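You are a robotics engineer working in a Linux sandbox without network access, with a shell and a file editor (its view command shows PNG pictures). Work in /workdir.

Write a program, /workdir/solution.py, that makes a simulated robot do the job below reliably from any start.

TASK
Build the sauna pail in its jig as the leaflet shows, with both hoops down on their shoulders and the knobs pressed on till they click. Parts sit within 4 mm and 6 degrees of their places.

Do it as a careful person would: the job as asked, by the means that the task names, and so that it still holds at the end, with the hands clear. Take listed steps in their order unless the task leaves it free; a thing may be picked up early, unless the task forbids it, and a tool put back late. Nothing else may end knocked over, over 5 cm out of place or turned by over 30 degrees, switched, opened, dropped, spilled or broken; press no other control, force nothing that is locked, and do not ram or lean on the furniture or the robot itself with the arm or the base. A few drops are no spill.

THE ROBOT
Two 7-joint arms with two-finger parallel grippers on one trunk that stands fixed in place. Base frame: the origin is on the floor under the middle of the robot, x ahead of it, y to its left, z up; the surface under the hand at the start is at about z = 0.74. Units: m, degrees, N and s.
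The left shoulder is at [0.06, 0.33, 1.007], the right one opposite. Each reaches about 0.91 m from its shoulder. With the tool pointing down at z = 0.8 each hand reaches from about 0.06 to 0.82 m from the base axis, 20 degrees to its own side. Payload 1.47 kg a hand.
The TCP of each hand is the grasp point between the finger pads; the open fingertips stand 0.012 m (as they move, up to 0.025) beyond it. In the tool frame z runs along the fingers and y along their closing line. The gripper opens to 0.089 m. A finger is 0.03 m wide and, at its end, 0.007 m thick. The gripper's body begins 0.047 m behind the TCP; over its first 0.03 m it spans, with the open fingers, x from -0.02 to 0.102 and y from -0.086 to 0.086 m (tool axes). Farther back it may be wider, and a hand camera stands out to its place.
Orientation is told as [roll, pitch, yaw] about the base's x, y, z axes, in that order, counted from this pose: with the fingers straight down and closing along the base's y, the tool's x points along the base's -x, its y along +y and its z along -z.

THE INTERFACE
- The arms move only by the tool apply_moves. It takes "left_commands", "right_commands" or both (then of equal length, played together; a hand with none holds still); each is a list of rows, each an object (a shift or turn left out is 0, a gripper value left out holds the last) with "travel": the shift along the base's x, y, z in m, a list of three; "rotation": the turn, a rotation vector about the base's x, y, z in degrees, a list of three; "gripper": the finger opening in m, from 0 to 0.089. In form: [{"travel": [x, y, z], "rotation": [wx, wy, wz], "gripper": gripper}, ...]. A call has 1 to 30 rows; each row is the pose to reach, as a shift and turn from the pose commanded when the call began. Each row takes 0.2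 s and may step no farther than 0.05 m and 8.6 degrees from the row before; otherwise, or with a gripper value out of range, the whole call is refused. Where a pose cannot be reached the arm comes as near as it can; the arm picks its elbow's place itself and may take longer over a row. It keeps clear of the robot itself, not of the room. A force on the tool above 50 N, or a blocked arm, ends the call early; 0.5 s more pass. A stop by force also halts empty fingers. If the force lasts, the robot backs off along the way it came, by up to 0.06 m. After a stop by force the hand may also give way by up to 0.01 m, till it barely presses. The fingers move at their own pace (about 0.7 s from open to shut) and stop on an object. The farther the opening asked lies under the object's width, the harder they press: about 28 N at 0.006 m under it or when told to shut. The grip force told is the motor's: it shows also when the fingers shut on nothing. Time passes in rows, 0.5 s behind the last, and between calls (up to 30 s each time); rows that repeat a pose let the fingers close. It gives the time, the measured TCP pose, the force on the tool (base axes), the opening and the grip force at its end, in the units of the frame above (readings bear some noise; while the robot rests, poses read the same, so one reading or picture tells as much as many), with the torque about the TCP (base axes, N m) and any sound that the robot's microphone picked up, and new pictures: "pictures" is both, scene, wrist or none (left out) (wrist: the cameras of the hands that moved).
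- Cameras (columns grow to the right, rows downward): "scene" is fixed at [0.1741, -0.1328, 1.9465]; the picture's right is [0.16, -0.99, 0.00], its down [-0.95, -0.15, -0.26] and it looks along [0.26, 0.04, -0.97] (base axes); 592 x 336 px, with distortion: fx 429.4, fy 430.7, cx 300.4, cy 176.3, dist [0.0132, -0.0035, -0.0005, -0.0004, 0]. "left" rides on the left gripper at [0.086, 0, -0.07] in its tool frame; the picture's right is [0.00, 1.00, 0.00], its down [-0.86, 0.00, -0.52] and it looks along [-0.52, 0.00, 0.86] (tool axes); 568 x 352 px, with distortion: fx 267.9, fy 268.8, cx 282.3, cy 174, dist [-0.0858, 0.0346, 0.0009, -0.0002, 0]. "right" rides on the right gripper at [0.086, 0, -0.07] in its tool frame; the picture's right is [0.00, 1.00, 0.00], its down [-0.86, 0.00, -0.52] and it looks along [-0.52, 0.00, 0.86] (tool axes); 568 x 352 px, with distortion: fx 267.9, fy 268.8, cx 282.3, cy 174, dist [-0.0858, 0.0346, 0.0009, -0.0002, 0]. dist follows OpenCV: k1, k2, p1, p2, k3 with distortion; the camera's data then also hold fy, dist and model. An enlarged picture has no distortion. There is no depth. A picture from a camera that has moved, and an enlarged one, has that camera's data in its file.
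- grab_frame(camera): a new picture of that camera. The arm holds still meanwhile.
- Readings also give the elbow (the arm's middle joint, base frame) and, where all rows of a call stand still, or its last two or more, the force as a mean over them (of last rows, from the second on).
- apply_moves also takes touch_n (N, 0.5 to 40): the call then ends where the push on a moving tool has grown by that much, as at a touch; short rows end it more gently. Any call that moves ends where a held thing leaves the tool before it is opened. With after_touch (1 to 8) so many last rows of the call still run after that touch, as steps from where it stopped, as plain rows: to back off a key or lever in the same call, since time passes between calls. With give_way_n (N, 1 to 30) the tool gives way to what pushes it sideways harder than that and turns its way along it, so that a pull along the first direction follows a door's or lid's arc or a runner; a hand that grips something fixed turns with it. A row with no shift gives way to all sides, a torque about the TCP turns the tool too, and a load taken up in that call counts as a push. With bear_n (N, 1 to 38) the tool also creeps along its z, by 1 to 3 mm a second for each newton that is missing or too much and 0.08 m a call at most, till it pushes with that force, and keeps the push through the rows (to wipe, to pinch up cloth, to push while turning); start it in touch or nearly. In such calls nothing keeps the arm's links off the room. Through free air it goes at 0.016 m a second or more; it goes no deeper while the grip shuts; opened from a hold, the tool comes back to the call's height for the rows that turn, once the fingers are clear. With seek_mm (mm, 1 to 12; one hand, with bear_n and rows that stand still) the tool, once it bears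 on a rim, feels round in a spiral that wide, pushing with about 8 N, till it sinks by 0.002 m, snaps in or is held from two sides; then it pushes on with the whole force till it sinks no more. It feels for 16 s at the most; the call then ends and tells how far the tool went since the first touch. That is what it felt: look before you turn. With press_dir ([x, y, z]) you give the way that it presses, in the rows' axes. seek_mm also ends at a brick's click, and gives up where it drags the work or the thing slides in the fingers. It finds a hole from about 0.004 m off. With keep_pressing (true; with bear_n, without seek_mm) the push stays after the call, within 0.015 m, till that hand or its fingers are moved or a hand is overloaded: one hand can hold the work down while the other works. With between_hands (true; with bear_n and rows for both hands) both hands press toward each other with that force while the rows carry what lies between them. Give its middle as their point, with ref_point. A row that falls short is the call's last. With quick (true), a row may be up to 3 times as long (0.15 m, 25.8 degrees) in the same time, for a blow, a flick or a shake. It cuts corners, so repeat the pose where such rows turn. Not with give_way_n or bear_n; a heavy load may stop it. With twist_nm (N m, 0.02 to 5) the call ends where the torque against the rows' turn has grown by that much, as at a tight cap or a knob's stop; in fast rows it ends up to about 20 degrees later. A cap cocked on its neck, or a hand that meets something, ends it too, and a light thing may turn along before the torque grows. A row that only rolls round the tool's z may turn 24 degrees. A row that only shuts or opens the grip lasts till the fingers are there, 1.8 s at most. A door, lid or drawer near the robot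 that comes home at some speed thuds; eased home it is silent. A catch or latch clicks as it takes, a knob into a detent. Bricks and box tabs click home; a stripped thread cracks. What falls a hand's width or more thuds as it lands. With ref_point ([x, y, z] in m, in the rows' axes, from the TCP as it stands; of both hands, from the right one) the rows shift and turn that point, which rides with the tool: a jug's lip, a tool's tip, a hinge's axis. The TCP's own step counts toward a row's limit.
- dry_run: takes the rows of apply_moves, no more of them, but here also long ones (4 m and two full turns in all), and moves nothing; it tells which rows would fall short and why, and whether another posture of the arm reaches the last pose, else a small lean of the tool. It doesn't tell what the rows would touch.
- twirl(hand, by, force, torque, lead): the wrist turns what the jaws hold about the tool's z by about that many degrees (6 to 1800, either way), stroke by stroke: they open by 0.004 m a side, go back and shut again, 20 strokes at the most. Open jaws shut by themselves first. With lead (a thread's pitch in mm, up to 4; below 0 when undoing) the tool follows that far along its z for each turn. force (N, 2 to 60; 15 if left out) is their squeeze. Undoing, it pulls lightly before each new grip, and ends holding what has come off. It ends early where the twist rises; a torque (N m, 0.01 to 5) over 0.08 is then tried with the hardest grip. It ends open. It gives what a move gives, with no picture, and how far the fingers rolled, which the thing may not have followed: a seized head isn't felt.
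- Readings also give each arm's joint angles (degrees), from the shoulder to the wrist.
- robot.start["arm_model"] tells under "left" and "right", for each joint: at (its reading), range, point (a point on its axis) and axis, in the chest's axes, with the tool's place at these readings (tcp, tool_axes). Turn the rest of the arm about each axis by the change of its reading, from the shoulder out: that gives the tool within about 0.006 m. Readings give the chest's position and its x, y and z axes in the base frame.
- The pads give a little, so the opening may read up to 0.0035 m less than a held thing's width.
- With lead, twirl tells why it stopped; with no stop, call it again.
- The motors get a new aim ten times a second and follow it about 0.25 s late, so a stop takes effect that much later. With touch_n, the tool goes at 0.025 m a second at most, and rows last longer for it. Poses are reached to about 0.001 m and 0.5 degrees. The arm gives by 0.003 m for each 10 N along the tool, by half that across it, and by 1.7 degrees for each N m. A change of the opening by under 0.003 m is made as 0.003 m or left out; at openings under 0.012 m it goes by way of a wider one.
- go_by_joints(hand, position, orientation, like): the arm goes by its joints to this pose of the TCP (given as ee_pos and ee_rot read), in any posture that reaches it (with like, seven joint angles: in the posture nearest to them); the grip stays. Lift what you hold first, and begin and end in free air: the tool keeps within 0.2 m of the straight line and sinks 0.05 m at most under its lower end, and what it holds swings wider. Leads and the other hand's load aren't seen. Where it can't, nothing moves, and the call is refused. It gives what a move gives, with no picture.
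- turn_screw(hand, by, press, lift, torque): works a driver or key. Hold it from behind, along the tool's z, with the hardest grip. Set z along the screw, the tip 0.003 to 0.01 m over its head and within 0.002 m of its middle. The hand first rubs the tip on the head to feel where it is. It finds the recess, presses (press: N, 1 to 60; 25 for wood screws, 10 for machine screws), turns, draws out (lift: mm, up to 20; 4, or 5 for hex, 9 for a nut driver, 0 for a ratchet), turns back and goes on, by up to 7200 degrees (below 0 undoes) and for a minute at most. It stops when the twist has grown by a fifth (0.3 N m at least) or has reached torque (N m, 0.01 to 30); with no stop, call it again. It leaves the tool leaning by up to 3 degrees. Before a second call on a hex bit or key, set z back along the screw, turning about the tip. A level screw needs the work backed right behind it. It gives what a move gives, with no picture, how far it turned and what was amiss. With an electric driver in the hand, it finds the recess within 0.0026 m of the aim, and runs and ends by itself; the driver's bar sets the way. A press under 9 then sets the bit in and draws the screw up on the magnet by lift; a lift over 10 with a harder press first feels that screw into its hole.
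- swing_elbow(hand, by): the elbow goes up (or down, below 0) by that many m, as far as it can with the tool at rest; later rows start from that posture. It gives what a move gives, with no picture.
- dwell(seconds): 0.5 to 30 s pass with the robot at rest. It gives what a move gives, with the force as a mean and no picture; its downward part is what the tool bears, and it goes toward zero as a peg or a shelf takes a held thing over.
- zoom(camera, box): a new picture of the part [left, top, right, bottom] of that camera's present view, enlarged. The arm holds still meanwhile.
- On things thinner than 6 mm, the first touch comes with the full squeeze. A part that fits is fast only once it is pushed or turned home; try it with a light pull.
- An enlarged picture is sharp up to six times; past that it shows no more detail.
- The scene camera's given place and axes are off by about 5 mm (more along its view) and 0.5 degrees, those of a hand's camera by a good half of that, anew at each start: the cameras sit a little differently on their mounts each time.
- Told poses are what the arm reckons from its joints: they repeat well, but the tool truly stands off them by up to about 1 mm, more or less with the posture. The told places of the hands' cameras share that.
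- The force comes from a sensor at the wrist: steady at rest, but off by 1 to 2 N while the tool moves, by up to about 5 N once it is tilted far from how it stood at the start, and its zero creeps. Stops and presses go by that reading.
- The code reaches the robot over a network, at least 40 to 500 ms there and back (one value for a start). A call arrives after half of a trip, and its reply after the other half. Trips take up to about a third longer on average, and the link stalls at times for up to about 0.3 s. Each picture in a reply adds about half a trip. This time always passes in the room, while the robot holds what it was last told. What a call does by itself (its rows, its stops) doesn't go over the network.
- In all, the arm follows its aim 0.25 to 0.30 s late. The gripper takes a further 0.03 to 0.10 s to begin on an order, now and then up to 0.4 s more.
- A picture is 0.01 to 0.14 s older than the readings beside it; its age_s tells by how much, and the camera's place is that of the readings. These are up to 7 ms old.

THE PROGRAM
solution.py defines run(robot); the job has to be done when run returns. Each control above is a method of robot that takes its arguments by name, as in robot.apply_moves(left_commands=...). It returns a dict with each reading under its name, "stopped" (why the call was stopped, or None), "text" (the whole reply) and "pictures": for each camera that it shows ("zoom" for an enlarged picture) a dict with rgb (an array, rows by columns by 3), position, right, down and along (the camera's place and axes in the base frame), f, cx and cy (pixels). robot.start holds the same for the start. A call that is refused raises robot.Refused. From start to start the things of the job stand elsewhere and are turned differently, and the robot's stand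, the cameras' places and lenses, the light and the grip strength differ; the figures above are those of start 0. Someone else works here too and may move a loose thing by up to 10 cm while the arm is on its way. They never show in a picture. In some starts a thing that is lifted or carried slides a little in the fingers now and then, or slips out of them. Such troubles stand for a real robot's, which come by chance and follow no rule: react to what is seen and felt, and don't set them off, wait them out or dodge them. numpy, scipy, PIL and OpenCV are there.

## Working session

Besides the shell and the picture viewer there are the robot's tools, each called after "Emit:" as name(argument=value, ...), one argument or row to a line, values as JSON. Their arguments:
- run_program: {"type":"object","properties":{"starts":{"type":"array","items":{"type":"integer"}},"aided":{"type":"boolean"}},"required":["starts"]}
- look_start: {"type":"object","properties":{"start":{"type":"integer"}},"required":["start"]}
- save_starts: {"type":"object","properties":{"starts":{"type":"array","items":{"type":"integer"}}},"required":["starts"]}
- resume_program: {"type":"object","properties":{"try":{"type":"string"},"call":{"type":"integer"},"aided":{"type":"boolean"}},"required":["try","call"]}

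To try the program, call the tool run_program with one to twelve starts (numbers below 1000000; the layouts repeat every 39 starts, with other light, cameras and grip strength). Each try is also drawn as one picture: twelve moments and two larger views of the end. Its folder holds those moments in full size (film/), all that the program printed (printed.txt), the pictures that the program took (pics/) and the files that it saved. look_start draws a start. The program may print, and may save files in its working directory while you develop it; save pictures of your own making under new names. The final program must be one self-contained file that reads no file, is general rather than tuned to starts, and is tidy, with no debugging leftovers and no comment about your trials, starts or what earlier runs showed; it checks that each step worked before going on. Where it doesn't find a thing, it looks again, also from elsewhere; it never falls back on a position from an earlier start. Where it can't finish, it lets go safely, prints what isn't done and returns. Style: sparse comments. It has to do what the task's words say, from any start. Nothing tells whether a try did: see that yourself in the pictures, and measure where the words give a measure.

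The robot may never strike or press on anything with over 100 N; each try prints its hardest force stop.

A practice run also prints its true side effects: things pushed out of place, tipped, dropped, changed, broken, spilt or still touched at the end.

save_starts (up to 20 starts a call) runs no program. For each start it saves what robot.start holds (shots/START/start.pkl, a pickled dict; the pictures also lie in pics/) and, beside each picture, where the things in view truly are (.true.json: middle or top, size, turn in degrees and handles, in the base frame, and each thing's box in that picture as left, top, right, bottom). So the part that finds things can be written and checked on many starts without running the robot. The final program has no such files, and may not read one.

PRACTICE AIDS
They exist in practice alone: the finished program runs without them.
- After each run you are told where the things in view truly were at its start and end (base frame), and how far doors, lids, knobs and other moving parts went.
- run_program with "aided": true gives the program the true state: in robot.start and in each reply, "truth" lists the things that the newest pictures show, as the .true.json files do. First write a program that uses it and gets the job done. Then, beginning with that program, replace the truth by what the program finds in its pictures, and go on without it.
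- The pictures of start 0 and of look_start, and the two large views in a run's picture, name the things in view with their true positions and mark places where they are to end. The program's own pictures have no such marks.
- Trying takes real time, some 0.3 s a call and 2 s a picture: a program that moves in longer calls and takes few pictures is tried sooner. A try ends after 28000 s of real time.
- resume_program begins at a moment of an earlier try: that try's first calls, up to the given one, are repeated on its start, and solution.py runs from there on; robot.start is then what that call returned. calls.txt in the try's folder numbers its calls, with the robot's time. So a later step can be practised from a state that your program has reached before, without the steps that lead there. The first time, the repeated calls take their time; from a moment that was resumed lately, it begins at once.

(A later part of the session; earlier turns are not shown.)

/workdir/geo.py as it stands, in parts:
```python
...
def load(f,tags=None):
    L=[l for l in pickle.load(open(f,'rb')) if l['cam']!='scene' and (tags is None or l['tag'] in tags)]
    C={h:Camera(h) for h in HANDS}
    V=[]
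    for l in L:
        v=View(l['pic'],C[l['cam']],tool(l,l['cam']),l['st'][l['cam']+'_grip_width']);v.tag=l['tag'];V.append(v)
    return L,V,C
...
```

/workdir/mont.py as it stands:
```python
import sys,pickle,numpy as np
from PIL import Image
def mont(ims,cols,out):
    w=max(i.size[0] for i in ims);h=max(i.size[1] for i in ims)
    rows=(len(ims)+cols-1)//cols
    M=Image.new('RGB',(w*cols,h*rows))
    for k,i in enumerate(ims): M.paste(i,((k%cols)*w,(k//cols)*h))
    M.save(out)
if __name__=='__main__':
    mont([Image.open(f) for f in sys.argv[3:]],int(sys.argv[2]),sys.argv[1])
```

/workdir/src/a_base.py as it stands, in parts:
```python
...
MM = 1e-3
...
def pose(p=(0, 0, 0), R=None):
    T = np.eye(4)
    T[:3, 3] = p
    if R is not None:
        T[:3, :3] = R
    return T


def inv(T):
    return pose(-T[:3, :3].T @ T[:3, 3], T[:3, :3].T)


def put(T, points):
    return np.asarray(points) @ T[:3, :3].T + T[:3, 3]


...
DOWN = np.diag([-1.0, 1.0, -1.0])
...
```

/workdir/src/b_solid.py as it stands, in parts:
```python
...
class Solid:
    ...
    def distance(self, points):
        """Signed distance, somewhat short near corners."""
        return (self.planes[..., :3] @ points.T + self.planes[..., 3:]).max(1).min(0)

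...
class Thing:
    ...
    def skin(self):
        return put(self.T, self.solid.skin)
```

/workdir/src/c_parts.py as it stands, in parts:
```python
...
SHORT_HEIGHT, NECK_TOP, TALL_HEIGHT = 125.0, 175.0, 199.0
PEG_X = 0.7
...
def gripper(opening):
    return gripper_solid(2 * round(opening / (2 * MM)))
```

View /workdir/runs/021_start53/film.png

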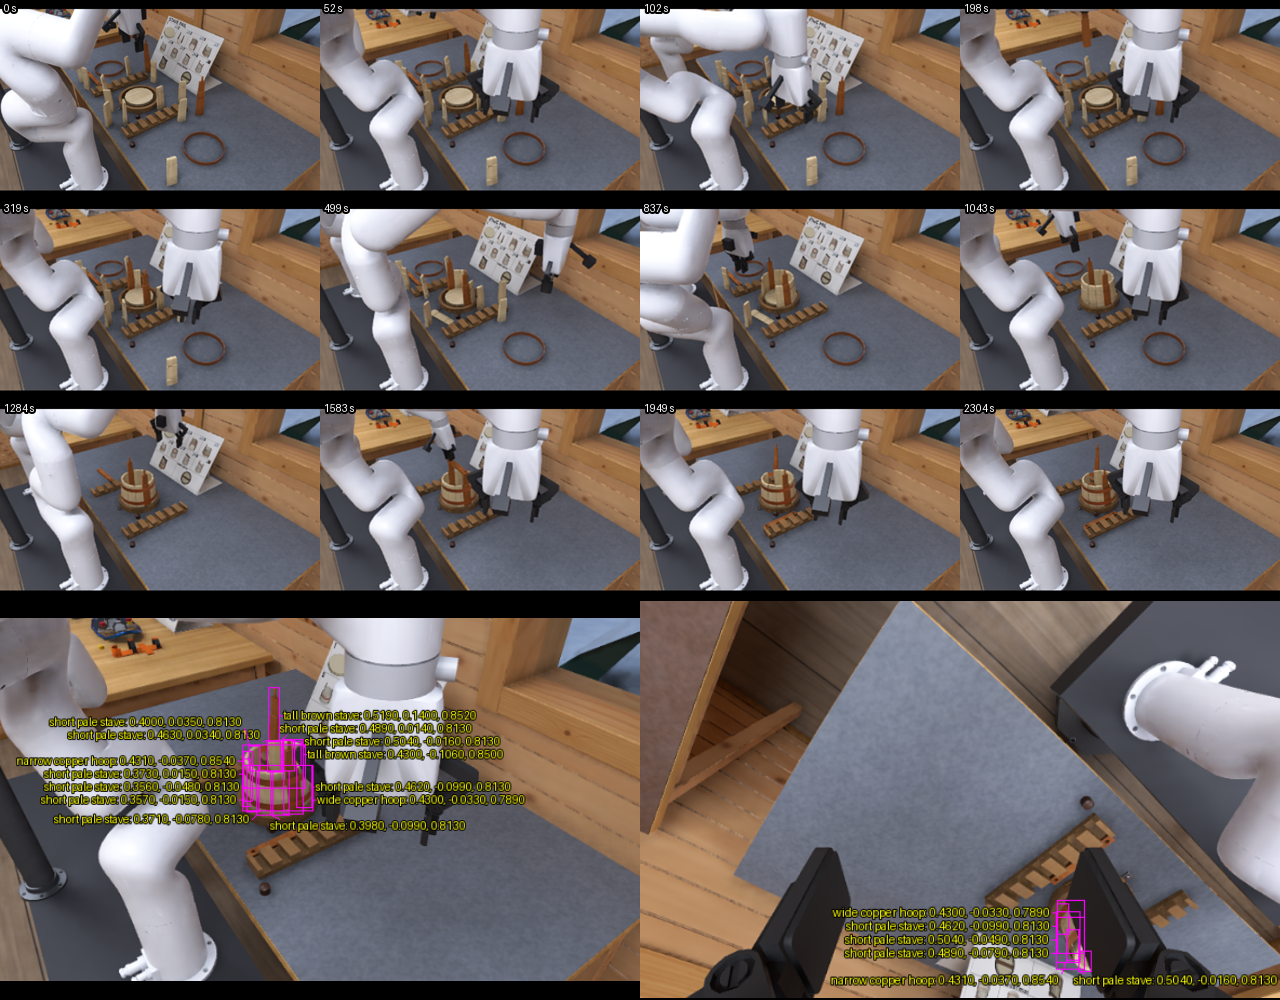

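```bash
cd /workdir && sed -n '175,192p' runs/021_start53/printed.txt | cut -c1-200; cat > tx.py <<'E'
import pickle,sys,glob,re
D=pickle.load(open(glob.glob(f'/workdir/runs/{sys.argv[1]}/marks.pkl')[0],'rb'))
for n,k,a,t in D['texts']:
    if int(sys.argv[2])<=n<=int(sys.argv[3]):
        h='left' if 'left_commands' in a or a.get('hand')=='left' else 'right' if 'right_commands' in a or a.get('hand')=='right' else (sys.argv[4] if len(sys.argv)>4 else 'left')
        rows=a.get(h+'_commands',[])
        s=' | '.join(l.replace(h+'_','') for l in t.splitlines() if (l.startswith(h) and 'joint' not in l and 'elbow' not in l) or not l.startswith(('left','right','chest','clock')))
        print(n,k,h,len(rows),[round(x*1000,1) for x in rows[-1]['travel']] if rows else '',{x:y for x,y in a.items() if 'comm' not in x and x not in('like','hand','position','orientation')},s[:int(sys.argv[5]) if len(sys.argv)>5 else 330])
E
python tx.py 021_start53 812 830 left 420
```

```text
@883  knob stops 0 left [ 0.359 -0.139  0.749] tilt 0 tool 12 12 w 0.022 0.0 0.0 to [0.431 0.039 0.939]
  pick 0.65 2.77 [0.0009 1.7419]
  grip 0.0218 [ 0.27  0.54 -0.64] [0.0007 0.1046]
  held 0.43 0 [ 0.5 -0.3 -0.2] [ 0.1 -1.9  0. ]
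  target 0.61 [-0.4  0.1 -0. ]
  lower True [-0.2 -0.7 12.2]
  lower True [-0.2 -0.2  3.7]
  press 15 None [ 2.3 -3.  -1.6] [-0.2  0.5  1. ]
  press 22 None [ 3.6 -5.3 -1.6] [-0.4  0.5  1.8]
  press 30 None [ 3.6 -4.9 -2.5] [-2.4  0.9 23. ]
  press 39 None [ 4.  -6.3 -3. ] [-4.3  2.  45.7]
  press 39 None [ 2.7 -1.8 -2.7] [-1.4  1.6  2.6]
Looking again: a knob did not click.
  lower True [ 0.2 -0.3  4.3]
@925 stock stock 17 built; missing [] []
@975  knob stops 0 left [ 0.359 -0.139  0.749] tilt 0 tool 12 12 w 0.022 0.0 0.0 to [0.431 0.039 0.939]
  pick 0.7 2.72 [0.0008 2.7712]
  grip 0.0215 [ 0.08  0.47 -0.71] [0.0008 0.4476]
812 dwell left 0  {'seconds': 0.5} ee_pos: [0.4252, 0.0378, 1.0033] | ee_rot: [0.4, -12.2, 10.0] | ft_force: [0.1, 0.4, -0.3] | mean force: [0.12, 0.36, -0.3] | wrist_torque: [-0.09, 0.0, 0.01] | grip_width: 0.0218 | finger_force: 27.8
813 zoom left 0  {'camera': 'left', 'box': [157, 110, 406, 264]} 2.23 times; it has an f, cx and cy of its own
814 apply_moves left 6 [0.3, 0.2, -21.7] {} ee_pos: [0.4253, 0.0385, 0.9811] | ee_rot: [0.0, -11.8, 9.6] | ft_force: [0.1, 0.3, -0.4] | wrist_torque: [-0.09, 0.0, 0.02] | grip_width: 0.0218 | finger_force: 27.8
815 apply_moves left 1 [0.2, -0.5, 0.5] {} ee_pos: [0.4254, 0.0382, 0.9822] | ee_rot: [0.0, -11.8, 10.1] | ft_force: [0.2, 0.3, -0.3] | wrist_torque: [-0.06, 0.02, 0.01] | grip_width: 0.0218 | finger_force: 27.9
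816 apply_moves left 17 [0.1, -0.2, -16.6] {'touch_n': 3} ee_pos: [0.426, 0.037, 0.969] | ee_rot: [0.0, -11.9, 10.1] | ft_force: [0.0, 0.4, 0.3] | wrist_torque: [-0.06, 0.02, 0.02] | grip_width: 0.0218 | finger_force: 28.2 | stopped in row 17 (left hand): the force on the tool changed by as much as was asked; the commanded pose now lies on the row's line, as far along as the tool got
817 apply_moves left 19 [0.0, 0.0, -18.0] {'touch_n': 15} ee_pos: [0.4269, 0.0349, 0.967] | ee_rot: [-0.8, -12.7, 9.6] | ft_force: [-0.4, 0.5, 1.6] | wrist_torque: [-0.04, 0.01, 0.02] | grip_width: 0.0218 | finger_force: 28.0 | stopped in row 16 (left hand): the force on the tool changed by as much as was asked; the commanded pose now lies on the row's line, as far along as the tool got
818 apply_moves left 4 [-1.4, 3.1, 1.1] {} ee_pos: [0.4261, 0.0379, 0.9672] | ee_rot: [0.1, -11.8, 10.0] | ft_force: [0.1, 0.3, 0.0] | wrist_torque: [-0.08, 0.01, 0.01] | grip_width: 0.0218 | finger_force: 27.7
819 apply_moves left 19 [0.0, 0.0, -18.0] {'touch_n': 22} ee_pos: [0.4278, 0.0338, 0.9671] | ee_rot: [-1.1, -12.6, 10.0] | ft_force: [-0.5, 0.7, 2.0] | wrist_torque: [-0.05, -0.01, 0.01] | grip_width: 0.0218 | finger_force: 27.8 | stopped in row 19 (left hand): the force on the tool changed by as much as was asked; the commanded pose now lies on the row's line, as far along as the tool got
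820 apply_moves left 5 [-2.3, 4.2, 1.1] {} ee_pos: [0.4262, 0.0385, 0.9671] | ee_rot: [0.3, -11.9, 9.7] | ft_force: [0.1, 0.3, 0.1] | wrist_torque: [-0.08, -0.01, 0.01] | grip_width: 0.0218 | finger_force: 28.2
821 apply_moves left 19 [0.0, 0.0, -18.0] {'touch_n': 30} ee_pos: [0.4282, 0.034, 0.9663] | ee_rot: [-0.9, -12.6, 9.7] | ft_force: [-2.1, 0.9, 23.4] | wrist_torque: [-0.21, 0.07, -0.04] | grip_width: 0.0218 | finger_force: 27.8
822 apply_moves left 5 [-2.7, 4.0, 1.1] {} ee_pos: [0.4263, 0.0381, 0.9664] | ee_rot: [-0.1, -12.1, 10.3] | ft_force: [-0.2, -0.4, 21.5] | wrist_torque: [-0.23, -0.01, 0.02] | grip_width: 0.0215 | finger_force: 28.2
823 apply_moves left 19 [0.0, 0.0, -18.0] {'touch_n': 39} ee_pos: [0.428, 0.0342, 0.9658] | ee_rot: [-1.6, -12.4, 10.1] | ft_force: [-3.6, 1.9, 44.6] | wrist_torque: [-0.46, 0.2, -0.11] | grip_width: 0.0218 | finger_force: 27.9
824 apply_moves left 5 [-2.5, 3.8, 1.1] {} ee_pos: [0.4264, 0.0374, 0.9657] | ee_rot: [-0.2, -12.2, 10.1] | ft_force: [-0.1, -0.4, 42.6] | wrist_torque: [-0.55, 0.1, 0.03] | grip_width: 0.0218 | finger_force: 27.4
825 apply_moves left 19 [0.0, 0.0, -18.0] {'touch_n': 39} ee_pos: [0.4278, 0.0349, 0.9664] | ee_rot: [-0.7, -12.2, 9.9] | ft_force: [-0.7, 0.6, 3.3] | wrist_torque: [-0.1, 0.06, 0.01] | grip_width: 0.0218 | finger_force: 27.4 | stops so far: 1, the hardest at 51 N | stopped in row 8 (left hand): the force on the tool passed its limit at 51 N (the readings are from after the stop); the commanded pose is now the measured one
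826 apply_moves left 5 [-2.3, 3.1, 1.0] {} ee_pos: [0.4261, 0.0381, 0.9665] | ee_rot: [0.4, -11.9, 9.7] | ft_force: [0.5, 0.4, 0.4] | wrist_torque: [-0.11, -0.01, 0.01] | grip_width: 0.0218 | finger_force: 28.3 | stops so far: 1, the hardest at 51 N
827 apply_moves left 5 [0.0, 0.0, 62.2] {} ee_pos: [0.4254, 0.039, 1.0285] | ee_rot: [0.4, -11.9, 9.8] | ft_force: [0.3, 0.3, -0.4] | mean force: [0.12, 0.36, -0.14] | wrist_torque: [-0.06, 0.02, 0.02] | grip_width: 0.0218 | finger_force: 28.2 | stops so far: 1, the hardest at 51 N
828 go_by_joints left 0  {} ee_pos: [0.3582, -0.143, 1.03] | ee_rot: [-0.1, -12.1, 69.2] | ft_force: [0.1, 0.5, -0.6] | wrist_torque: [-0.1, 0.01, 0.02] | grip_width: 0.0215 | finger_force: 28.2 | stops so far: 1, the hardest at 51 N
829 apply_moves left 8 [0.3, 1.6, -231.4] {} ee_pos: [0.3584, -0.14, 0.7985] | ee_rot: [0.2, -11.8, 69.2] | ft_force: [0.2, 0.4, -0.7] | wrist_torque: [-0.07, 0.02, 0.03] | grip_width: 0.0215 | finger_force: 27.8 | stops so far: 1, the hardest at 51 N
830 apply_moves left 18 [0.1, -1.4, -35.9] {'touch_n': 3} ee_pos: [0.3588, -0.1418, 0.7677] | ee_rot: [0.2, -11.8, 69.7] | ft_force: [0.2, 0.5, -0.1] | wrist_torque: [-0.09, -0.01, 0.02] | grip_width: 0.0215 | finger_force: 27.6 | stops so far: 1, the hardest at 51 N | stopped in row 18 (left hand): the force on the tool changed by as much as was asked; the commanded pose now lies on the row's line, as far along as the tool got
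```

```bash
cd /workdir && grep -h "  press" -B2 runs/021_start*/printed.txt | cut -c1-100; sed -n '192,215p' runs/021_start53/printed.txt | cut -c1-200
```

```text
  target 0.6 [-0.8  0.1 -0. ]
  lower True [ 0.2 -0.3  2.9]
  press 15 None [ 1.3 -1.  -2.8] [-0.9 -0.1  0.6]
  press 22 None [ 1.6 -1.8 -3.9] [-2.1 -1.1 21.3]
  press 30 snap [ 3.3 -3.8 -5.1] [-3.9 -2.5 42. ]
--
  lower True [-0.2 -0.1 11.9]
  lower True [0.1 0.1 3.4]
  press 15 snap [ 1.4 -2.2 -2. ] [-0.8 -0.5  0.1]
--
  target 0.63 [-0.3 -0.1 -0. ]
  lower True [0.3 0.  4. ]
  press 15 snap [-0.9 -0.9 -2.2] [-0.6  0.1  1. ]
--
  target 0.48 [ 0.8  0.8 -0. ]
  lower True [-0.1 -0.1  2.5]
  press 15 None [ 2.1 -2.4  0.2] [ 0.3 -0.3  1.5]
  press 22 snap [ 3.  -3.2 -2.6] [-1.7  0.  20.6]
--
  target 0.55 [ 0.4 -1.4 -0. ]
  lower True [0.5 0.  3.4]
  press 15 snap [ 2.6 -2.4 -0.6] [ 0.2  1.4 -0.3]
--
  target 0.63 [ 0.3 -1.1  0. ]
  lower True [-0.3 -0.5  4.3]
  press 15 snap [-0.9 -0.9 -1.8] [-0.4  1.2  1.6]
--
  target 0.41 [ 0.6 -0.2 -0. ]
  lower True [-0.1  0.2  3.5]
  press 15 snap [ 1.2 -0.6 -3.2] [-0.6  0.9  0.1]
--
  target 0.65 [-0.2  0.2 -0. ]
  lower True [ 0.3 -1.1  3.4]
  press 15 None [ 1.2 -3.8 -0.5] [-0.4  0.5  1.6]
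  press 22 None [ 1.9 -5.2 -0.5] [-0.5  0.7  2. ]
  press 30 None [ 2.3 -5.  -1.3] [-2.1  0.9 23.4]
  press 39 None [ 2.  -5.  -1.8] [-3.6  1.9 44.6]
  press 39 None [ 1.9 -3.9 -1.2] [-0.7  0.6  3.3]
--
  lower True [-0.2 -0.7 12.2]
  lower True [-0.2 -0.2  3.7]
  press 15 None [ 2.3 -3.  -1.6] [-0.2  0.5  1. ]
  press 22 None [ 3.6 -5.3 -1.6] [-0.4  0.5  1.8]
  press 30 None [ 3.6 -4.9 -2.5] [-2.4  0.9 23. ]
  press 39 None [ 4.  -6.3 -3. ] [-4.3  2.  45.7]
  press 39 None [ 2.7 -1.8 -2.7] [-1.4  1.6  2.6]
--
  target 0.56 [-0.6  0.1 -0. ]
  lower True [ 0.2 -0.1  4.2]
  press 15 None [ 0.8 -0.9 -0.9] [0.3 0.3 0.6]
  press 22 None [ 1.  -3.8 -0.9] [-0.1  0.3  1.8]
  press 30 None [ 2.1 -5.  -1.9] [-1.5  0.2 22.6]
  press 39 None [ 2.5 -5.4 -2.5] [-3.3  0.8 43.9]
  press 39 None [ 1.7 -1.5 -2.2] [-1.1  1.5  2.3]
  grip 0.0215 [ 0.08  0.47 -0.71] [0.0008 0.4476]
  held 0.36 0 [-0.4 -0.3 -0.7] [ 0.2 -0.4  0. ]
  target 0.56 [-0.6  0.1 -0. ]
  lower True [ 0.2 -0.1  4.2]
  press 15 None [ 0.8 -0.9 -0.9] [0.3 0.3 0.6]
  press 22 None [ 1.  -3.8 -0.9] [-0.1  0.3  1.8]
  press 30 None [ 2.1 -5.  -1.9] [-1.5  0.2 22.6]
  press 39 None [ 2.5 -5.4 -2.5] [-3.3  0.8 43.9]
  press 39 None [ 1.7 -1.5 -2.2] [-1.1  1.5  2.3]
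Looking again: a knob did not click.
  lower True [ 0.1  0.7 19. ]
@1015 stock dropping tall 0.06820593386890615 -4.8163707100126585
dropping bar 0.02832892822990867 -4.979415570828906
stock 15 built; missing [] [('tall', [0.292, -0.123, 0.756], 93, 0.5, 2.78)]
@1065  tall stops 1 right [ 0.292 -0.123  0.756] tilt 93 tool 51 42 w 0.0356 1.6 0.5 to [0.516 0.145 0.75 ]
  pick 0.7 2.88 [0.0025 0.504 ]
  grip 0.0352 [ 0.43 -1.92  0.63] [0.0012 0.4715]
  held 0.63 0 [-1.3  0.   0.4] [ 0.1  0.4 -0.3]
  target 0.62 [0.  1.2 0. ]
  lower False [ 0.6 -0.3 -0.6]
  lower True [ 0.  -0.3  5.6]
  lower False [-1.4 -0.5  7.7]
@1093  tall stops 0 left [0.51  0.145 0.849] tilt 0 tool 0 0 w 0.009000000000000001 0.0 0.0 to [0.431 0.038 0.75 ]
Looking again: something has turned up.
```

```bash
cd /workdir && python tx.py 021_start53 996 1014 left 520 | sed 's/the force on the tool changed by as much as was asked; the commanded pose now lies on the row.s line, as far along as the tool got/TOUCH/; s/wrist_torque/tq/; s/stops so far[^|]*//' | cut -c1-330; python - <<'E'
import pickle,glob,re
for f in sorted(glob.glob('/workdir/runs/021*/marks.pkl')):
    D=pickle.load(open(f,'rb'))
    print(f[-20:],[(n,l) for n,k,a,t in D['texts'] for l in t.splitlines() if l.startswith('heard')])
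E
```

```text
996 apply_moves left 6 [-1.0, 0.2, -21.9] {} ee_pos: [0.4245, 0.0381, 0.9813] | ee_rot: [0.0, -11.8, 9.9] | ft_force: [0.1, 0.3, -0.6] | tq: [-0.06, 0.0, 0.03] | grip_width: 0.0215 | finger_force: 27.8 | 
997 apply_moves left 1 [0.3, -0.2, 0.4] {} ee_pos: [0.4255, 0.0377, 0.9826] | ee_rot: [0.3, -11.4, 9.8] | ft_force: [0.2, 0.2, -0.7] | tq: [-0.07, 0.0, 0.03] | grip_width: 0.0215 | finger_force: 27.7 | 
998 apply_moves left 17 [-0.7, 0.2, -16.9] {'touch_n': 3} ee_pos: [0.425, 0.0378, 0.9699] | ee_rot: [0.2, -11.7, 9.8] | ft_force: [0.5, 0.2, 0.1] | tq: [-0.05, -0.03, 0.03] | grip_width: 0.0215 | finger_force: 27.9 | | stopped in row 16 (left hand): TOUCH
999 apply_moves left 19 [0.0, 0.0, -18.0] {'touch_n': 15} ee_pos: [0.4256, 0.0373, 0.9668] | ee_rot: [-0.1, -12.0, 9.8] | ft_force: [0.3, 0.3, 0.6] | tq: [-0.04, -0.04, 0.04] | grip_width: 0.0215 | finger_force: 28.3 | | stopped in row 17 (left hand): TOUCH
1000 apply_moves left 2 [-0.8, 0.6, 1.0] {} ee_pos: [0.4236, 0.039, 0.9673] | ee_rot: [0.5, -11.4, 9.6] | ft_force: [0.7, 0.0, 0.1] | tq: [-0.03, 0.0, 0.03] | grip_width: 0.0215 | finger_force: 28.0 | 
1001 apply_moves left 19 [0.0, 0.0, -18.0] {'touch_n': 22} ee_pos: [0.4261, 0.0347, 0.9667] | ee_rot: [-0.7, -12.3, 9.7] | ft_force: [-0.1, 0.3, 1.8] | tq: [-0.02, -0.02, 0.05] | grip_width: 0.0215 | finger_force: 27.7 | | stopped in row 19 (left hand): TOUCH
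1002 apply_moves left 4 [-1.3, 3.2, 1.1] {} ee_pos: [0.4255, 0.0375, 0.9667] | ee_rot: [0.1, -11.7, 10.0] | ft_force: [0.5, 0.1, -0.3] | tq: [-0.04, 0.0, 0.02] | grip_width: 0.0215 | finger_force: 27.7 | 
1003 apply_moves left 19 [0.0, 0.0, -18.0] {'touch_n': 30} ee_pos: [0.4273, 0.0339, 0.9657] | ee_rot: [-1.1, -12.4, 10.0] | ft_force: [-1.5, 0.2, 22.6] | tq: [-0.14, 0.01, 0.01] | grip_width: 0.0215 | finger_force: 28.2 | 
1004 apply_moves left 5 [-2.5, 4.0, 1.1] {} ee_pos: [0.4261, 0.0377, 0.9657] | ee_rot: [0.1, -11.8, 9.8] | ft_force: [0.2, -0.7, 21.0] | tq: [-0.13, -0.04, 0.03] | grip_width: 0.0215 | finger_force: 27.7 | 
1005 apply_moves left 19 [0.0, 0.0, -18.0] {'touch_n': 39} ee_pos: [0.4277, 0.0338, 0.9651] | ee_rot: [-1.5, -12.3, 9.9] | ft_force: [-3.3, 0.8, 43.9] | tq: [-0.47, 0.14, -0.04] | grip_width: 0.0215 | finger_force: 27.7 | 
1006 apply_moves left 6 [-2.9, 4.1, 1.1] {} ee_pos: [0.426, 0.0376, 0.965] | ee_rot: [-0.4, -11.4, 10.1] | ft_force: [-0.2, -0.7, 42.1] | tq: [-0.71, 0.22, 0.1] | grip_width: 0.0215 | finger_force: 28.3 | heard: snap | 
1007 apply_moves left 19 [0.0, 0.0, -18.0] {'touch_n': 39} ee_pos: [0.427, 0.0372, 0.9655] | ee_rot: [-0.8, -10.9, 10.1] | ft_force: [-1.1, 1.5, 2.3] | tq: [-0.22, 0.29, 0.04] | grip_width: 0.0215 | finger_force: 28.2 | | stopped in row 7 (left hand): the force on the tool passed its limit at 52 N (the readings are from after th
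1008 apply_moves left 3 [-2.2, 0.7, 0.9] {} ee_pos: [0.4251, 0.0378, 0.9658] | ee_rot: [-0.3, -11.6, 9.9] | ft_force: [-0.5, 0.0, 0.5] | tq: [-0.37, 0.18, 0.08] | grip_width: 0.0215 | finger_force: 28.5 | 
1009 apply_moves left 5 [0.0, 0.0, 63.0] {} ee_pos: [0.425, 0.0375, 1.0294] | ee_rot: [0.2, -12.3, 9.7] | ft_force: [-0.1, -1.0, -0.9] | mean force: [-0.14, -0.81, -1.03] | tq: [-0.21, 0.06, 0.01] | grip_width: 0.0215 | finger_force: 28.6 | 
1010 go_by_joints left 0  {} ee_pos: [0.3577, -0.1448, 1.0294] | ee_rot: [-0.2, -12.2, 73.1] | ft_force: [1.0, 0.6, -1.1] | tq: [0.0, -0.09, -0.03] | grip_width: 0.0215 | finger_force: 27.8 | 
1011 apply_moves left 8 [-0.6, 0.4, -230.8] {} ee_pos: [0.3571, -0.1443, 0.7983] | ee_rot: [0.4, -11.6, 73.6] | ft_force: [0.0, 0.2, -1.0] | tq: [-0.04, 0.0, 0.02] | grip_width: 0.0215 | finger_force: 28.1 | heard: pop | 
1012 apply_moves left 18 [-0.0, -0.1, -35.7] {'touch_n': 3} ee_pos: [0.3566, -0.1441, 0.7816] | ee_rot: [0.4, -11.5, 73.6] | ft_force: [0.3, 0.3, -0.7] | tq: [-0.08, 0.02, 0.04] | grip_width: 0.0215 | finger_force: 28.2 | | stopped in row 10 (left hand): TOUCH
1013 apply_moves left 1 [0.0, 0.0, 0.0] {} ee_pos: [0.3565, -0.1442, 0.7815] | ee_rot: [0.4, -11.5, 73.6] | ft_force: [0.2, 0.3, -0.8] | mean force: [0.18, 0.3, -0.79] | tq: [-0.07, 0.03, 0.04] | grip_width: 0.0303 | finger_force: 0.0 | 
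1014 apply_moves left 5 [-2.5, -9.7, 49.0] {} ee_pos: [0.3544, -0.154, 0.8309] | ee_rot: [0.4, -11.5, 73.6] | ft_force: [0.2, 0.5, -1.2] | tq: [-0.07, 0.0, 0.04] | grip_width: 0.0303 | finger_force: 0.0 | 
21_start43/marks.pkl []
21_start45/marks.pkl [(691, 'heard: snap'), (723, 'heard: snap')]
21_start46/marks.pkl [(782, 'heard: snap'), (814, 'heard: snap')]
21_start47/marks.pkl [(676, 'heard: snap')]
21_start48/marks.pkl [(684, 'heard: snap'), (713, 'heard: snap')]
21_start53/marks.pkl [(252, 'heard: thud'), (916, 'heard: snap'), (919, 'heard: pop'), (1006, 'heard: snap'), (1011, 'heard: pop')]
```

```bash
cd /workdir && ls runs/021_start43/*.jpg | tail -16; python tx.py 021_start43 690 708 left 260 | cut -c1-260;  python tx.py 021_start43 764 770 left 400; f=$(ls runs/021_start43/n*.jpg | tail -14); python mont.py v/a.png 2 $(echo $f | cut -d' ' -f3,4,5,8,9,10,11,14)
```

```text
runs/021_start43/n043_target.jpg
runs/021_start43/n044_placed.jpg
runs/021_start43/n045_pick.jpg
runs/021_start43/n046_held.jpg
runs/021_start43/n047_target.jpg
runs/021_start43/n048_placed.jpg
runs/021_start43/n049_pick.jpg
runs/021_start43/n050_held.jpg
runs/021_start43/n051_target.jpg
runs/021_start43/n052_placed.jpg
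runs/021_start43/n053_pick.jpg
runs/021_start43/n054_held.jpg
runs/021_start43/n055_pick.jpg
runs/021_start43/n056_pick.jpg
runs/021_start43/n057_pick.jpg
runs/021_start43/n058_pick.jpg
690 dwell left 0  {'seconds': 0.5} ee_pos: [0.5458, -0.1472, 0.9151] | ee_rot: [1.6, 10.1, -171.2] | ft_force: [-0.1, -0.5, -0.2] | mean force: [-0.03, -0.44, -0.05] | wrist_torque: [0.1, 0.0, 0.01] | grip_width: 0.046 | finger_force: 0.1
691 grab_frame left 0  {'camera': 'left'} taken
692 apply_moves left 3 [2.1, 0.6, 0.8] {} ee_pos: [0.5481, -0.1467, 0.9163] | ee_rot: [1.6, 10.1, -171.2] | ft_force: [0.3, -0.3, -0.3] | mean force: [0.1, -0.39, -0.05] | wrist_torque: [0.05, 0.05, 0.01] | grip_width: 0.0258 | finger_force: 0.0
693 apply_moves left 11 [8.6, 0.1, -49.6] {'touch_n': 5} ee_pos: [0.5567, -0.1467, 0.8667] | ee_rot: [2.0, 9.8, -170.6] | ft_force: [-0.3, -0.4, 0.2] | wrist_torque: [0.07, -0.01, 0.02] | grip_width: 0.0258 | finger_force: 0.1
694 apply_moves left 1 [-0.0, 0.1, -0.0] {} ee_pos: [0.5567, -0.1465, 0.8668] | ee_rot: [1.5, 10.1, -171.2] | ft_force: [0.0, -0.5, 0.0] | wrist_torque: [0.09, 0.03, 0.02] | grip_width: 0.0258 | finger_force: 0.1
695 apply_moves left 1 [0.0, 0.0, 0.0] {} ee_pos: [0.5567, -0.1465, 0.8668] | ee_rot: [1.5, 10.1, -171.2] | ft_force: [0.1, -0.5, 0.2] | mean force: [0.01, -0.44, 0.05] | wrist_torque: [0.1, 0.03, 0.02] | grip_width: 0.011 | finger_force: 28.0
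696 apply_moves left 5 [-0.0, -0.1, 29.9] {} ee_pos: [0.5566, -0.1465, 0.8967] | ee_rot: [1.5, 10.1, -171.2] | ft_force: [0.0, -0.3, -0.4] | wrist_torque: [0.07, 0.01, 0.0] | grip_width: 0.011 | finger_force: 28.3
697 apply_moves left 11 [-65.7, 67.4, 229.6] {} ee_pos: [0.4917, -0.0789, 1.1254] | ee_rot: [1.6, 9.7, -170.7] | ft_force: [0.4, -0.7, -0.5] | wrist_torque: [0.13, 0.07, 0.03] | grip_width: 0.011 | finger_force: 28.3
698 go_by_joints left 0  {} ee_pos: [0.5125, -0.0104, 1.1269] | ee_rot: [1.5, 10.0, 77.5] | ft_force: [0.4, 0.1, -0.3] | wrist_torque: [-0.02, 0.07, -0.01] | grip_width: 0.011 | finger_force: 28.2
699 apply_moves left 4 [-0.4, -0.4, -105.2] {} ee_pos: [0.5118, -0.011, 1.0219] | ee_rot: [1.6, 10.1, 77.5] | ft_force: [0.1, -0.5, 0.1] | wrist_torque: [0.08, 0.02, 0.0] | grip_width: 0.011 | finger_force: 28.3
700 apply_moves left 1 [0.0, 0.0, -0.2] {} ee_pos: [0.5118, -0.0112, 1.0213] | ee_rot: [1.7, 10.0, 77.5] | ft_force: [-0.1, 0.1, 0.1] | wrist_torque: [-0.01, 0.0, 0.0] | grip_width: 0.011 | finger_force: 27.9
701 dwell left 0  {'seconds': 0.5} ee_pos: [0.5118, -0.0112, 1.0214] | ee_rot: [1.7, 10.0, 77.5] | ft_force: [0.0, 0.2, -0.2] | mean force: [-0.02, -0.11, -0.13] | wrist_torque: [-0.04, 0.01, 0.0] | grip_width: 0.011 | finger_force: 28.0
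702 zoom left 0  {'camera': 'left', 'box': [98, 84, 448, 300]} 1.55 times; it has an f, cx and cy of its own
703 apply_moves left 6 [0.0, 0.0, 104.9] {} ee_pos: [0.5114, -0.0107, 1.1254] | ee_rot: [1.7, 10.0, 77.5] | ft_force: [-0.3, 0.2, -0.5] | mean force: [-0.16, 0.38, -0.11] | wrist_torque: [-0.03, -0.03, 0.01] | grip_width: 0.011 | finger_force: 27.9
704 go_by_joints left 0  {} ee_pos: [0.4917, -0.0792, 1.1267] | ee_rot: [1.7, 10.1, -171.0] | ft_force: [0.3, -0.4, -0.1] | wrist_torque: [0.08, 0.06, 0.0] | grip_width: 0.011 | finger_force: 27.5
705 apply_moves left 11 [63.6, -67.9, -230.0] {} ee_pos: [0.5541, -0.147, 0.896] | ee_rot: [1.5, 9.9, -170.6] | ft_force: [0.4, -0.6, -0.2] | wrist_torque: [0.1, 0.08, 0.01] | grip_width: 0.011 | finger_force: 27.5
706 apply_moves left 18 [1.2, -0.1, -35.3] {'touch_n': 3} ee_pos: [0.5556, -0.1471, 0.8755] | ee_rot: [1.4, 9.9, -170.6] | ft_force: [0.4, -0.5, 0.5] | wrist_torque: [0.12, 0.07, 0.02] | grip_width: 0.011 | finger_force: 28.3 | stopped in row 13 (left hand): t
707 apply_moves left 1 [0.0, 0.0, 0.0] {} ee_pos: [0.5556, -0.1471, 0.8755] | ee_rot: [1.4, 9.9, -170.6] | ft_force: [0.5, -0.5, 0.3] | mean force: [0.39, -0.38, 0.39] | wrist_torque: [0.09, 0.09, 0.02] | grip_width: 0.0201 | finger_force: 0.1
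708 apply_moves left 5 [-8.7, -0.2, 49.2] {} ee_pos: [0.5458, -0.1475, 0.9239] | ee_rot: [1.4, 9.8, -170.7] | ft_force: [0.4, -0.8, -0.1] | wrist_torque: [0.13, 0.08, 0.02] | grip_width: 0.0201 | finger_force: 0.0
764 apply_moves left 6 [36.0, -36.6, -110.3] {} ee_pos: [0.5512, -0.1466, 0.9157] | ee_rot: [1.6, 4.9, -169.8] | ft_force: [-0.1, -0.5, 0.4] | wrist_torque: [0.09, 0.0, 0.02] | grip_width: 0.046 | finger_force: 0.1
765 dwell left 0  {'seconds': 0.5} ee_pos: [0.5511, -0.1465, 0.9165] | ee_rot: [1.7, 4.9, -169.8] | ft_force: [0.1, -0.5, 0.3] | mean force: [-0.01, -0.37, 0.41] | wrist_torque: [0.1, 0.02, 0.02] | grip_width: 0.046 | finger_force: 0.1
766 grab_frame left 0  {'camera': 'left'} taken
767 apply_moves left 1 [1.2, 0.6, 0.2] {} ee_pos: [0.5523, -0.1463, 0.9166] | ee_rot: [1.6, 4.9, -169.3] | ft_force: [0.1, -0.3, 0.4] | wrist_torque: [0.06, 0.03, 0.02] | grip_width: 0.0258 | finger_force: 0.1
768 apply_moves left 10 [4.5, -0.2, -49.7] {'touch_n': 5} ee_pos: [0.5555, -0.147, 0.8774] | ee_rot: [1.3, 5.6, -168.9] | ft_force: [0.2, -0.1, 1.4] | wrist_torque: [0.1, 0.03, 0.0] | grip_width: 0.0258 | finger_force: 0.1 | stopped in row 10 (left hand): the force on the tool changed by as much as was asked; the commanded pose now lies on the row's line, as far along as the tool got
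769 apply_moves left 1 [0.0, 0.0, 0.0] {} ee_pos: [0.5555, -0.1469, 0.8774] | ee_rot: [1.3, 5.6, -168.9] | ft_force: [0.3, 0.1, 1.4] | mean force: [0.28, -0.03, 1.57] | wrist_torque: [0.08, 0.03, 0.01] | grip_width: 0.0258 | finger_force: 0.1
770 apply_moves left 5 [-5.0, 0.2, 49.7] {} ee_pos: [0.551, -0.1468, 0.9274] | ee_rot: [1.5, 5.6, -168.9] | ft_force: [-0.1, -0.2, 0.0] | wrist_torque: [0.06, -0.01, 0.01] | grip_width: 0.0258 | finger_force: 0.1
```

View /workdir/v/a.png

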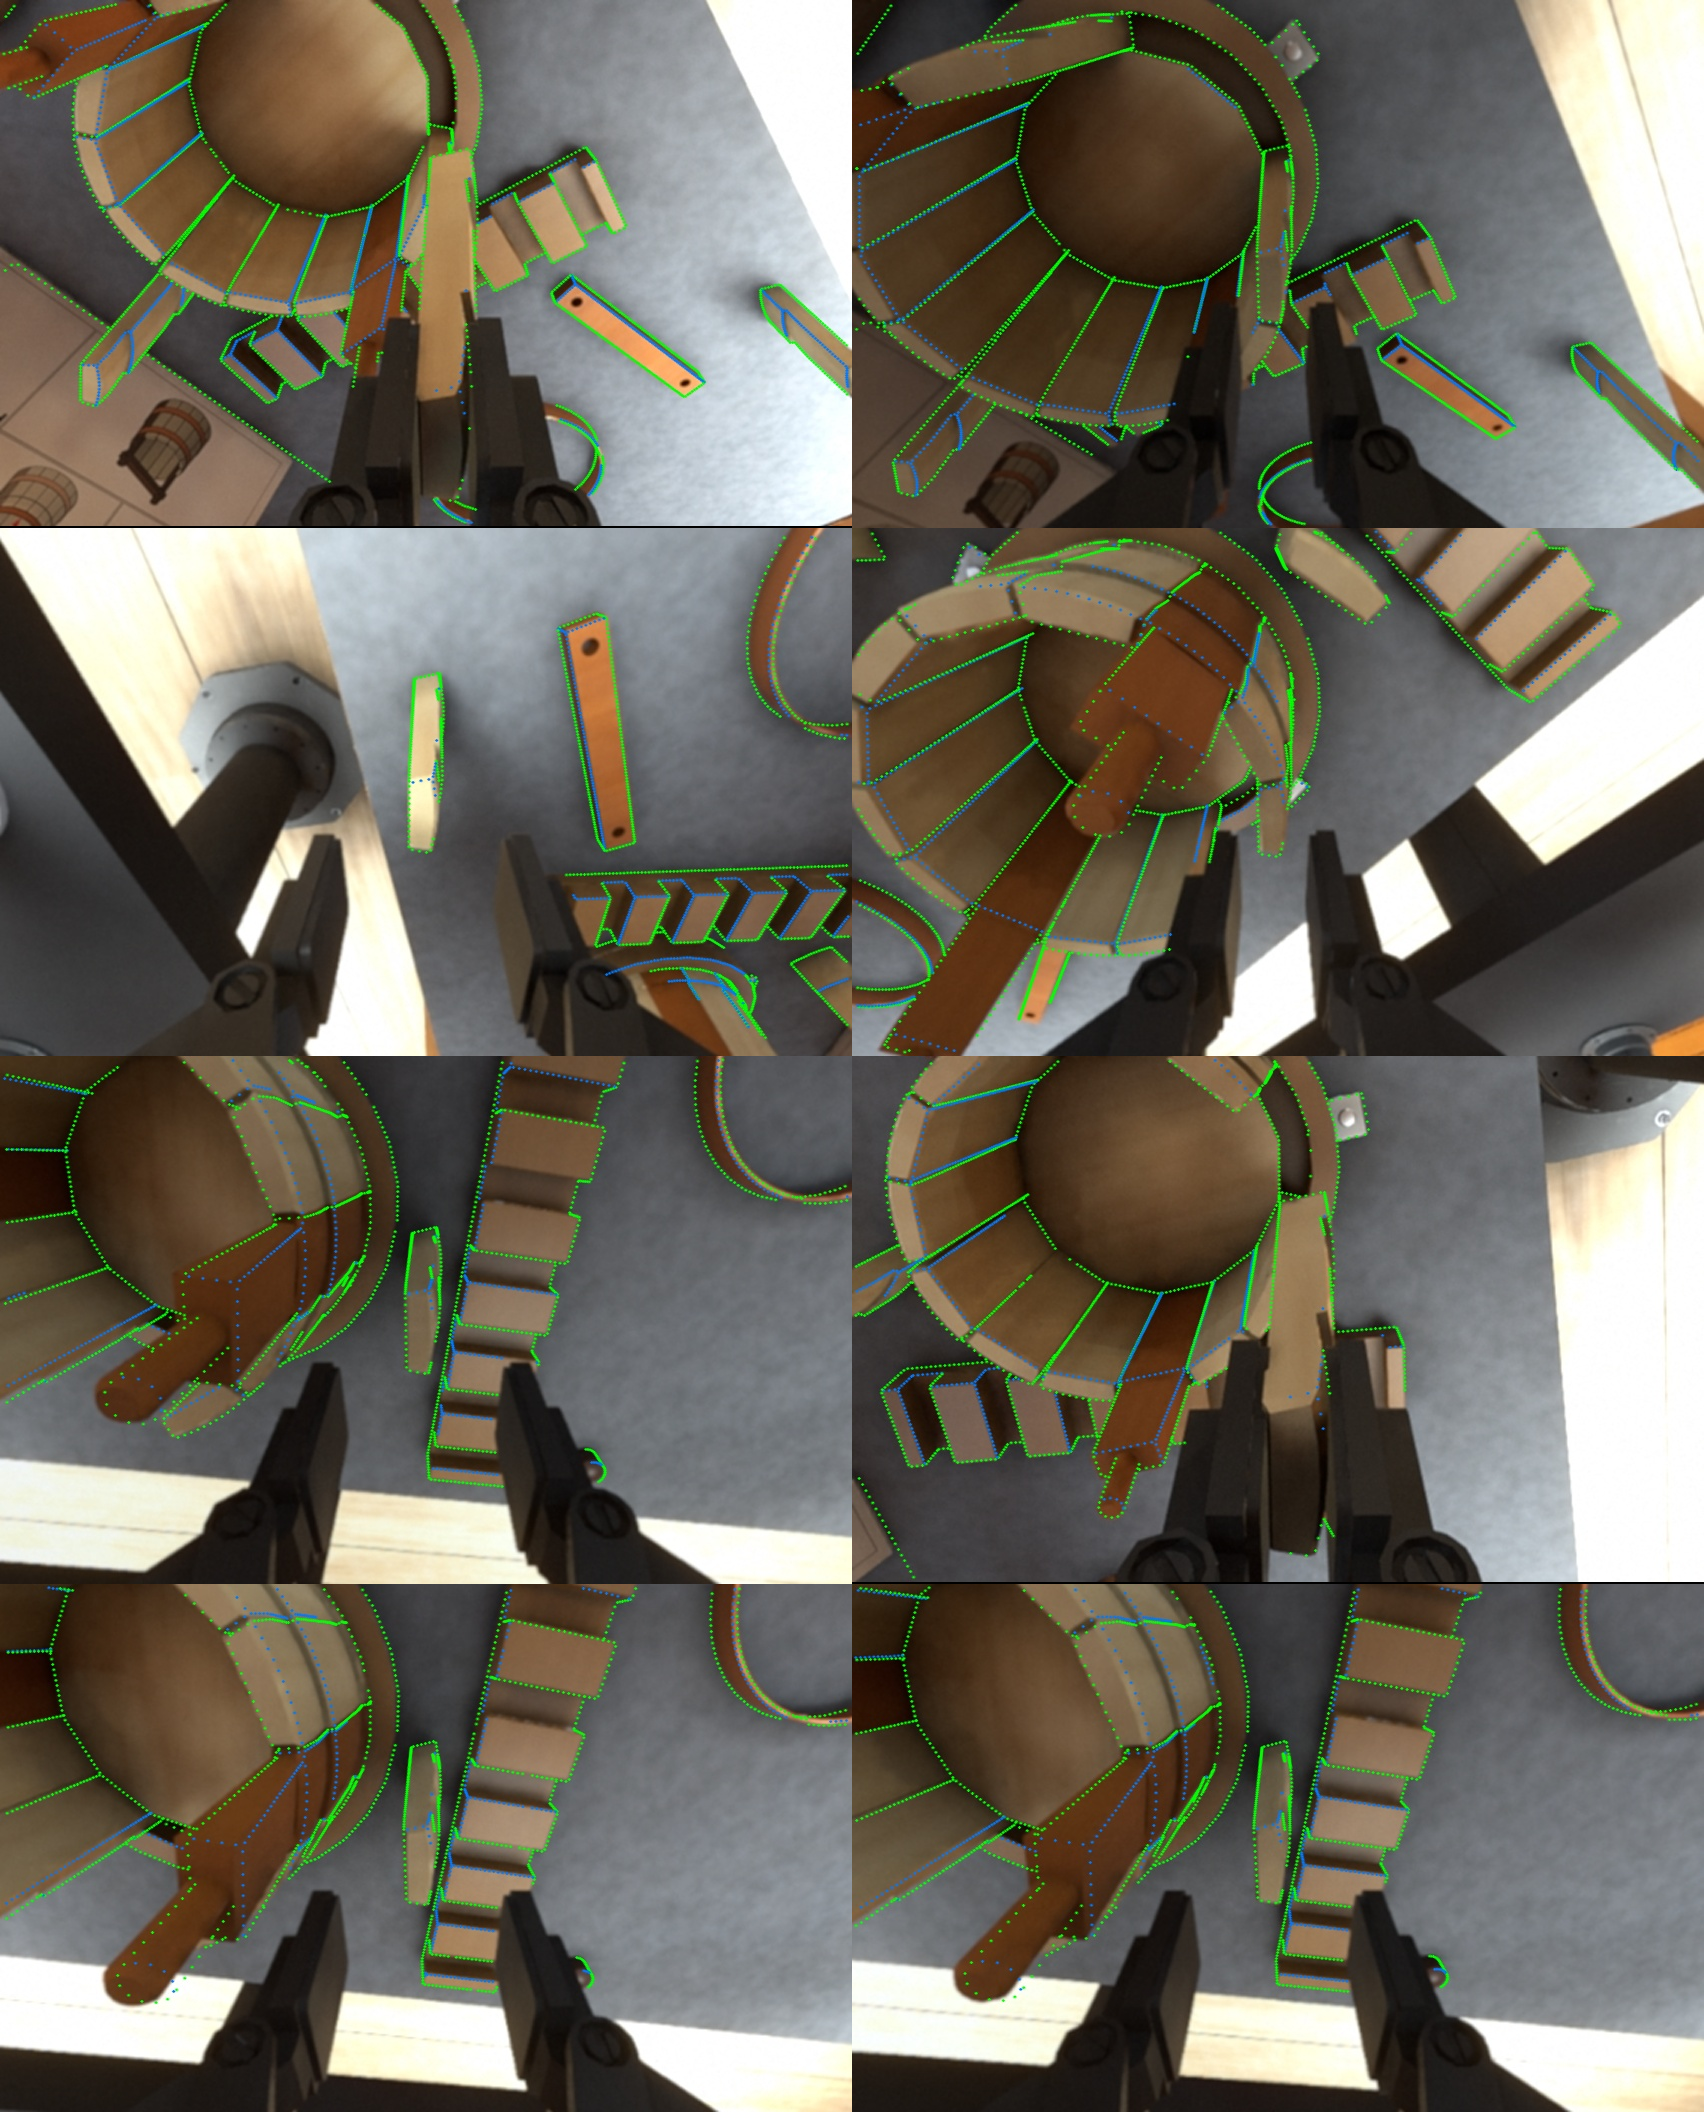

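```bash
cd /workdir && cat > t12.py <<'E'
exec(open('geo.py').read())
D=pickle.load(open('runs/021_start43/marks.pkl','rb'))
st=D['marks'][759]
def T(p,r): return pose(p,Rotation.from_euler('xyz',r,degrees=True).as_matrix()@DOWN)
for k,P,q,c in st['built'][:2]:
    peg=put(P,np.array([PEG_X,0,TALL_HEIGHT])*MM);print(peg.round(4))
    if peg[1]<-0.05:
        for t,w in ((T([0.5567,-0.1465,0.8668],[1.5,10.1,-171.2]),0.0258),(T([0.5556,-0.1471,0.8755],[1.4,9.9,-170.6]),0.011),(T([0.5555,-0.147,0.8774],[1.3,5.6,-168.9]),0.0258)):
            print((put(inv(t),peg)/MM).round(1), (gripper(w).distance(put(inv(t),Thing('tall',P).skin())).min()/MM).round(1))
E
python t12.py; ls v; ls runs/021_start43/film | head -20
```

```text
[0.5802 0.0397 0.9476]
[ 0.5793 -0.1009  0.9474]
[ 43.  -39.7 -75.3] 3.9
[ 42.9 -40.1 -66.5] 6.4
[ 38.9 -39.2 -67.5] 4.2
a.png
b.png
m0.png
m1.png
m2.png
m3.png
00_0s.png
01_51s.png
02_93s.png
03_165s.png
04_262s.png
05_405s.png
06_559s.png
07_799s.png
08_988s.png
09_1219s.png
10_1435s.png
11_1743s.png
```

```bash
cd /workdir && python - <<'E'
from PIL import Image
import glob
from mont import mont
fs=sorted(glob.glob('runs/021_start53/film/*'))
print(Image.open(fs[0]).size)
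mont([Image.open(fs[i]) for i in (1,2,5,9)],2,'v/a.png')
E
ls runs/004_start3 runs/005_start3 runs/006_start3 | head -60
```

```text
(640, 400)
runs/004_start3:
calls.txt
film
film.png
pics
printed.txt
solution.py

runs/005_start3:
calls.txt
film
film.png
log.pkl
pics
printed.txt
solution.py

runs/006_start3:
calls.txt
film
film.png
log.pkl
pics
printed.txt
solution.py
```

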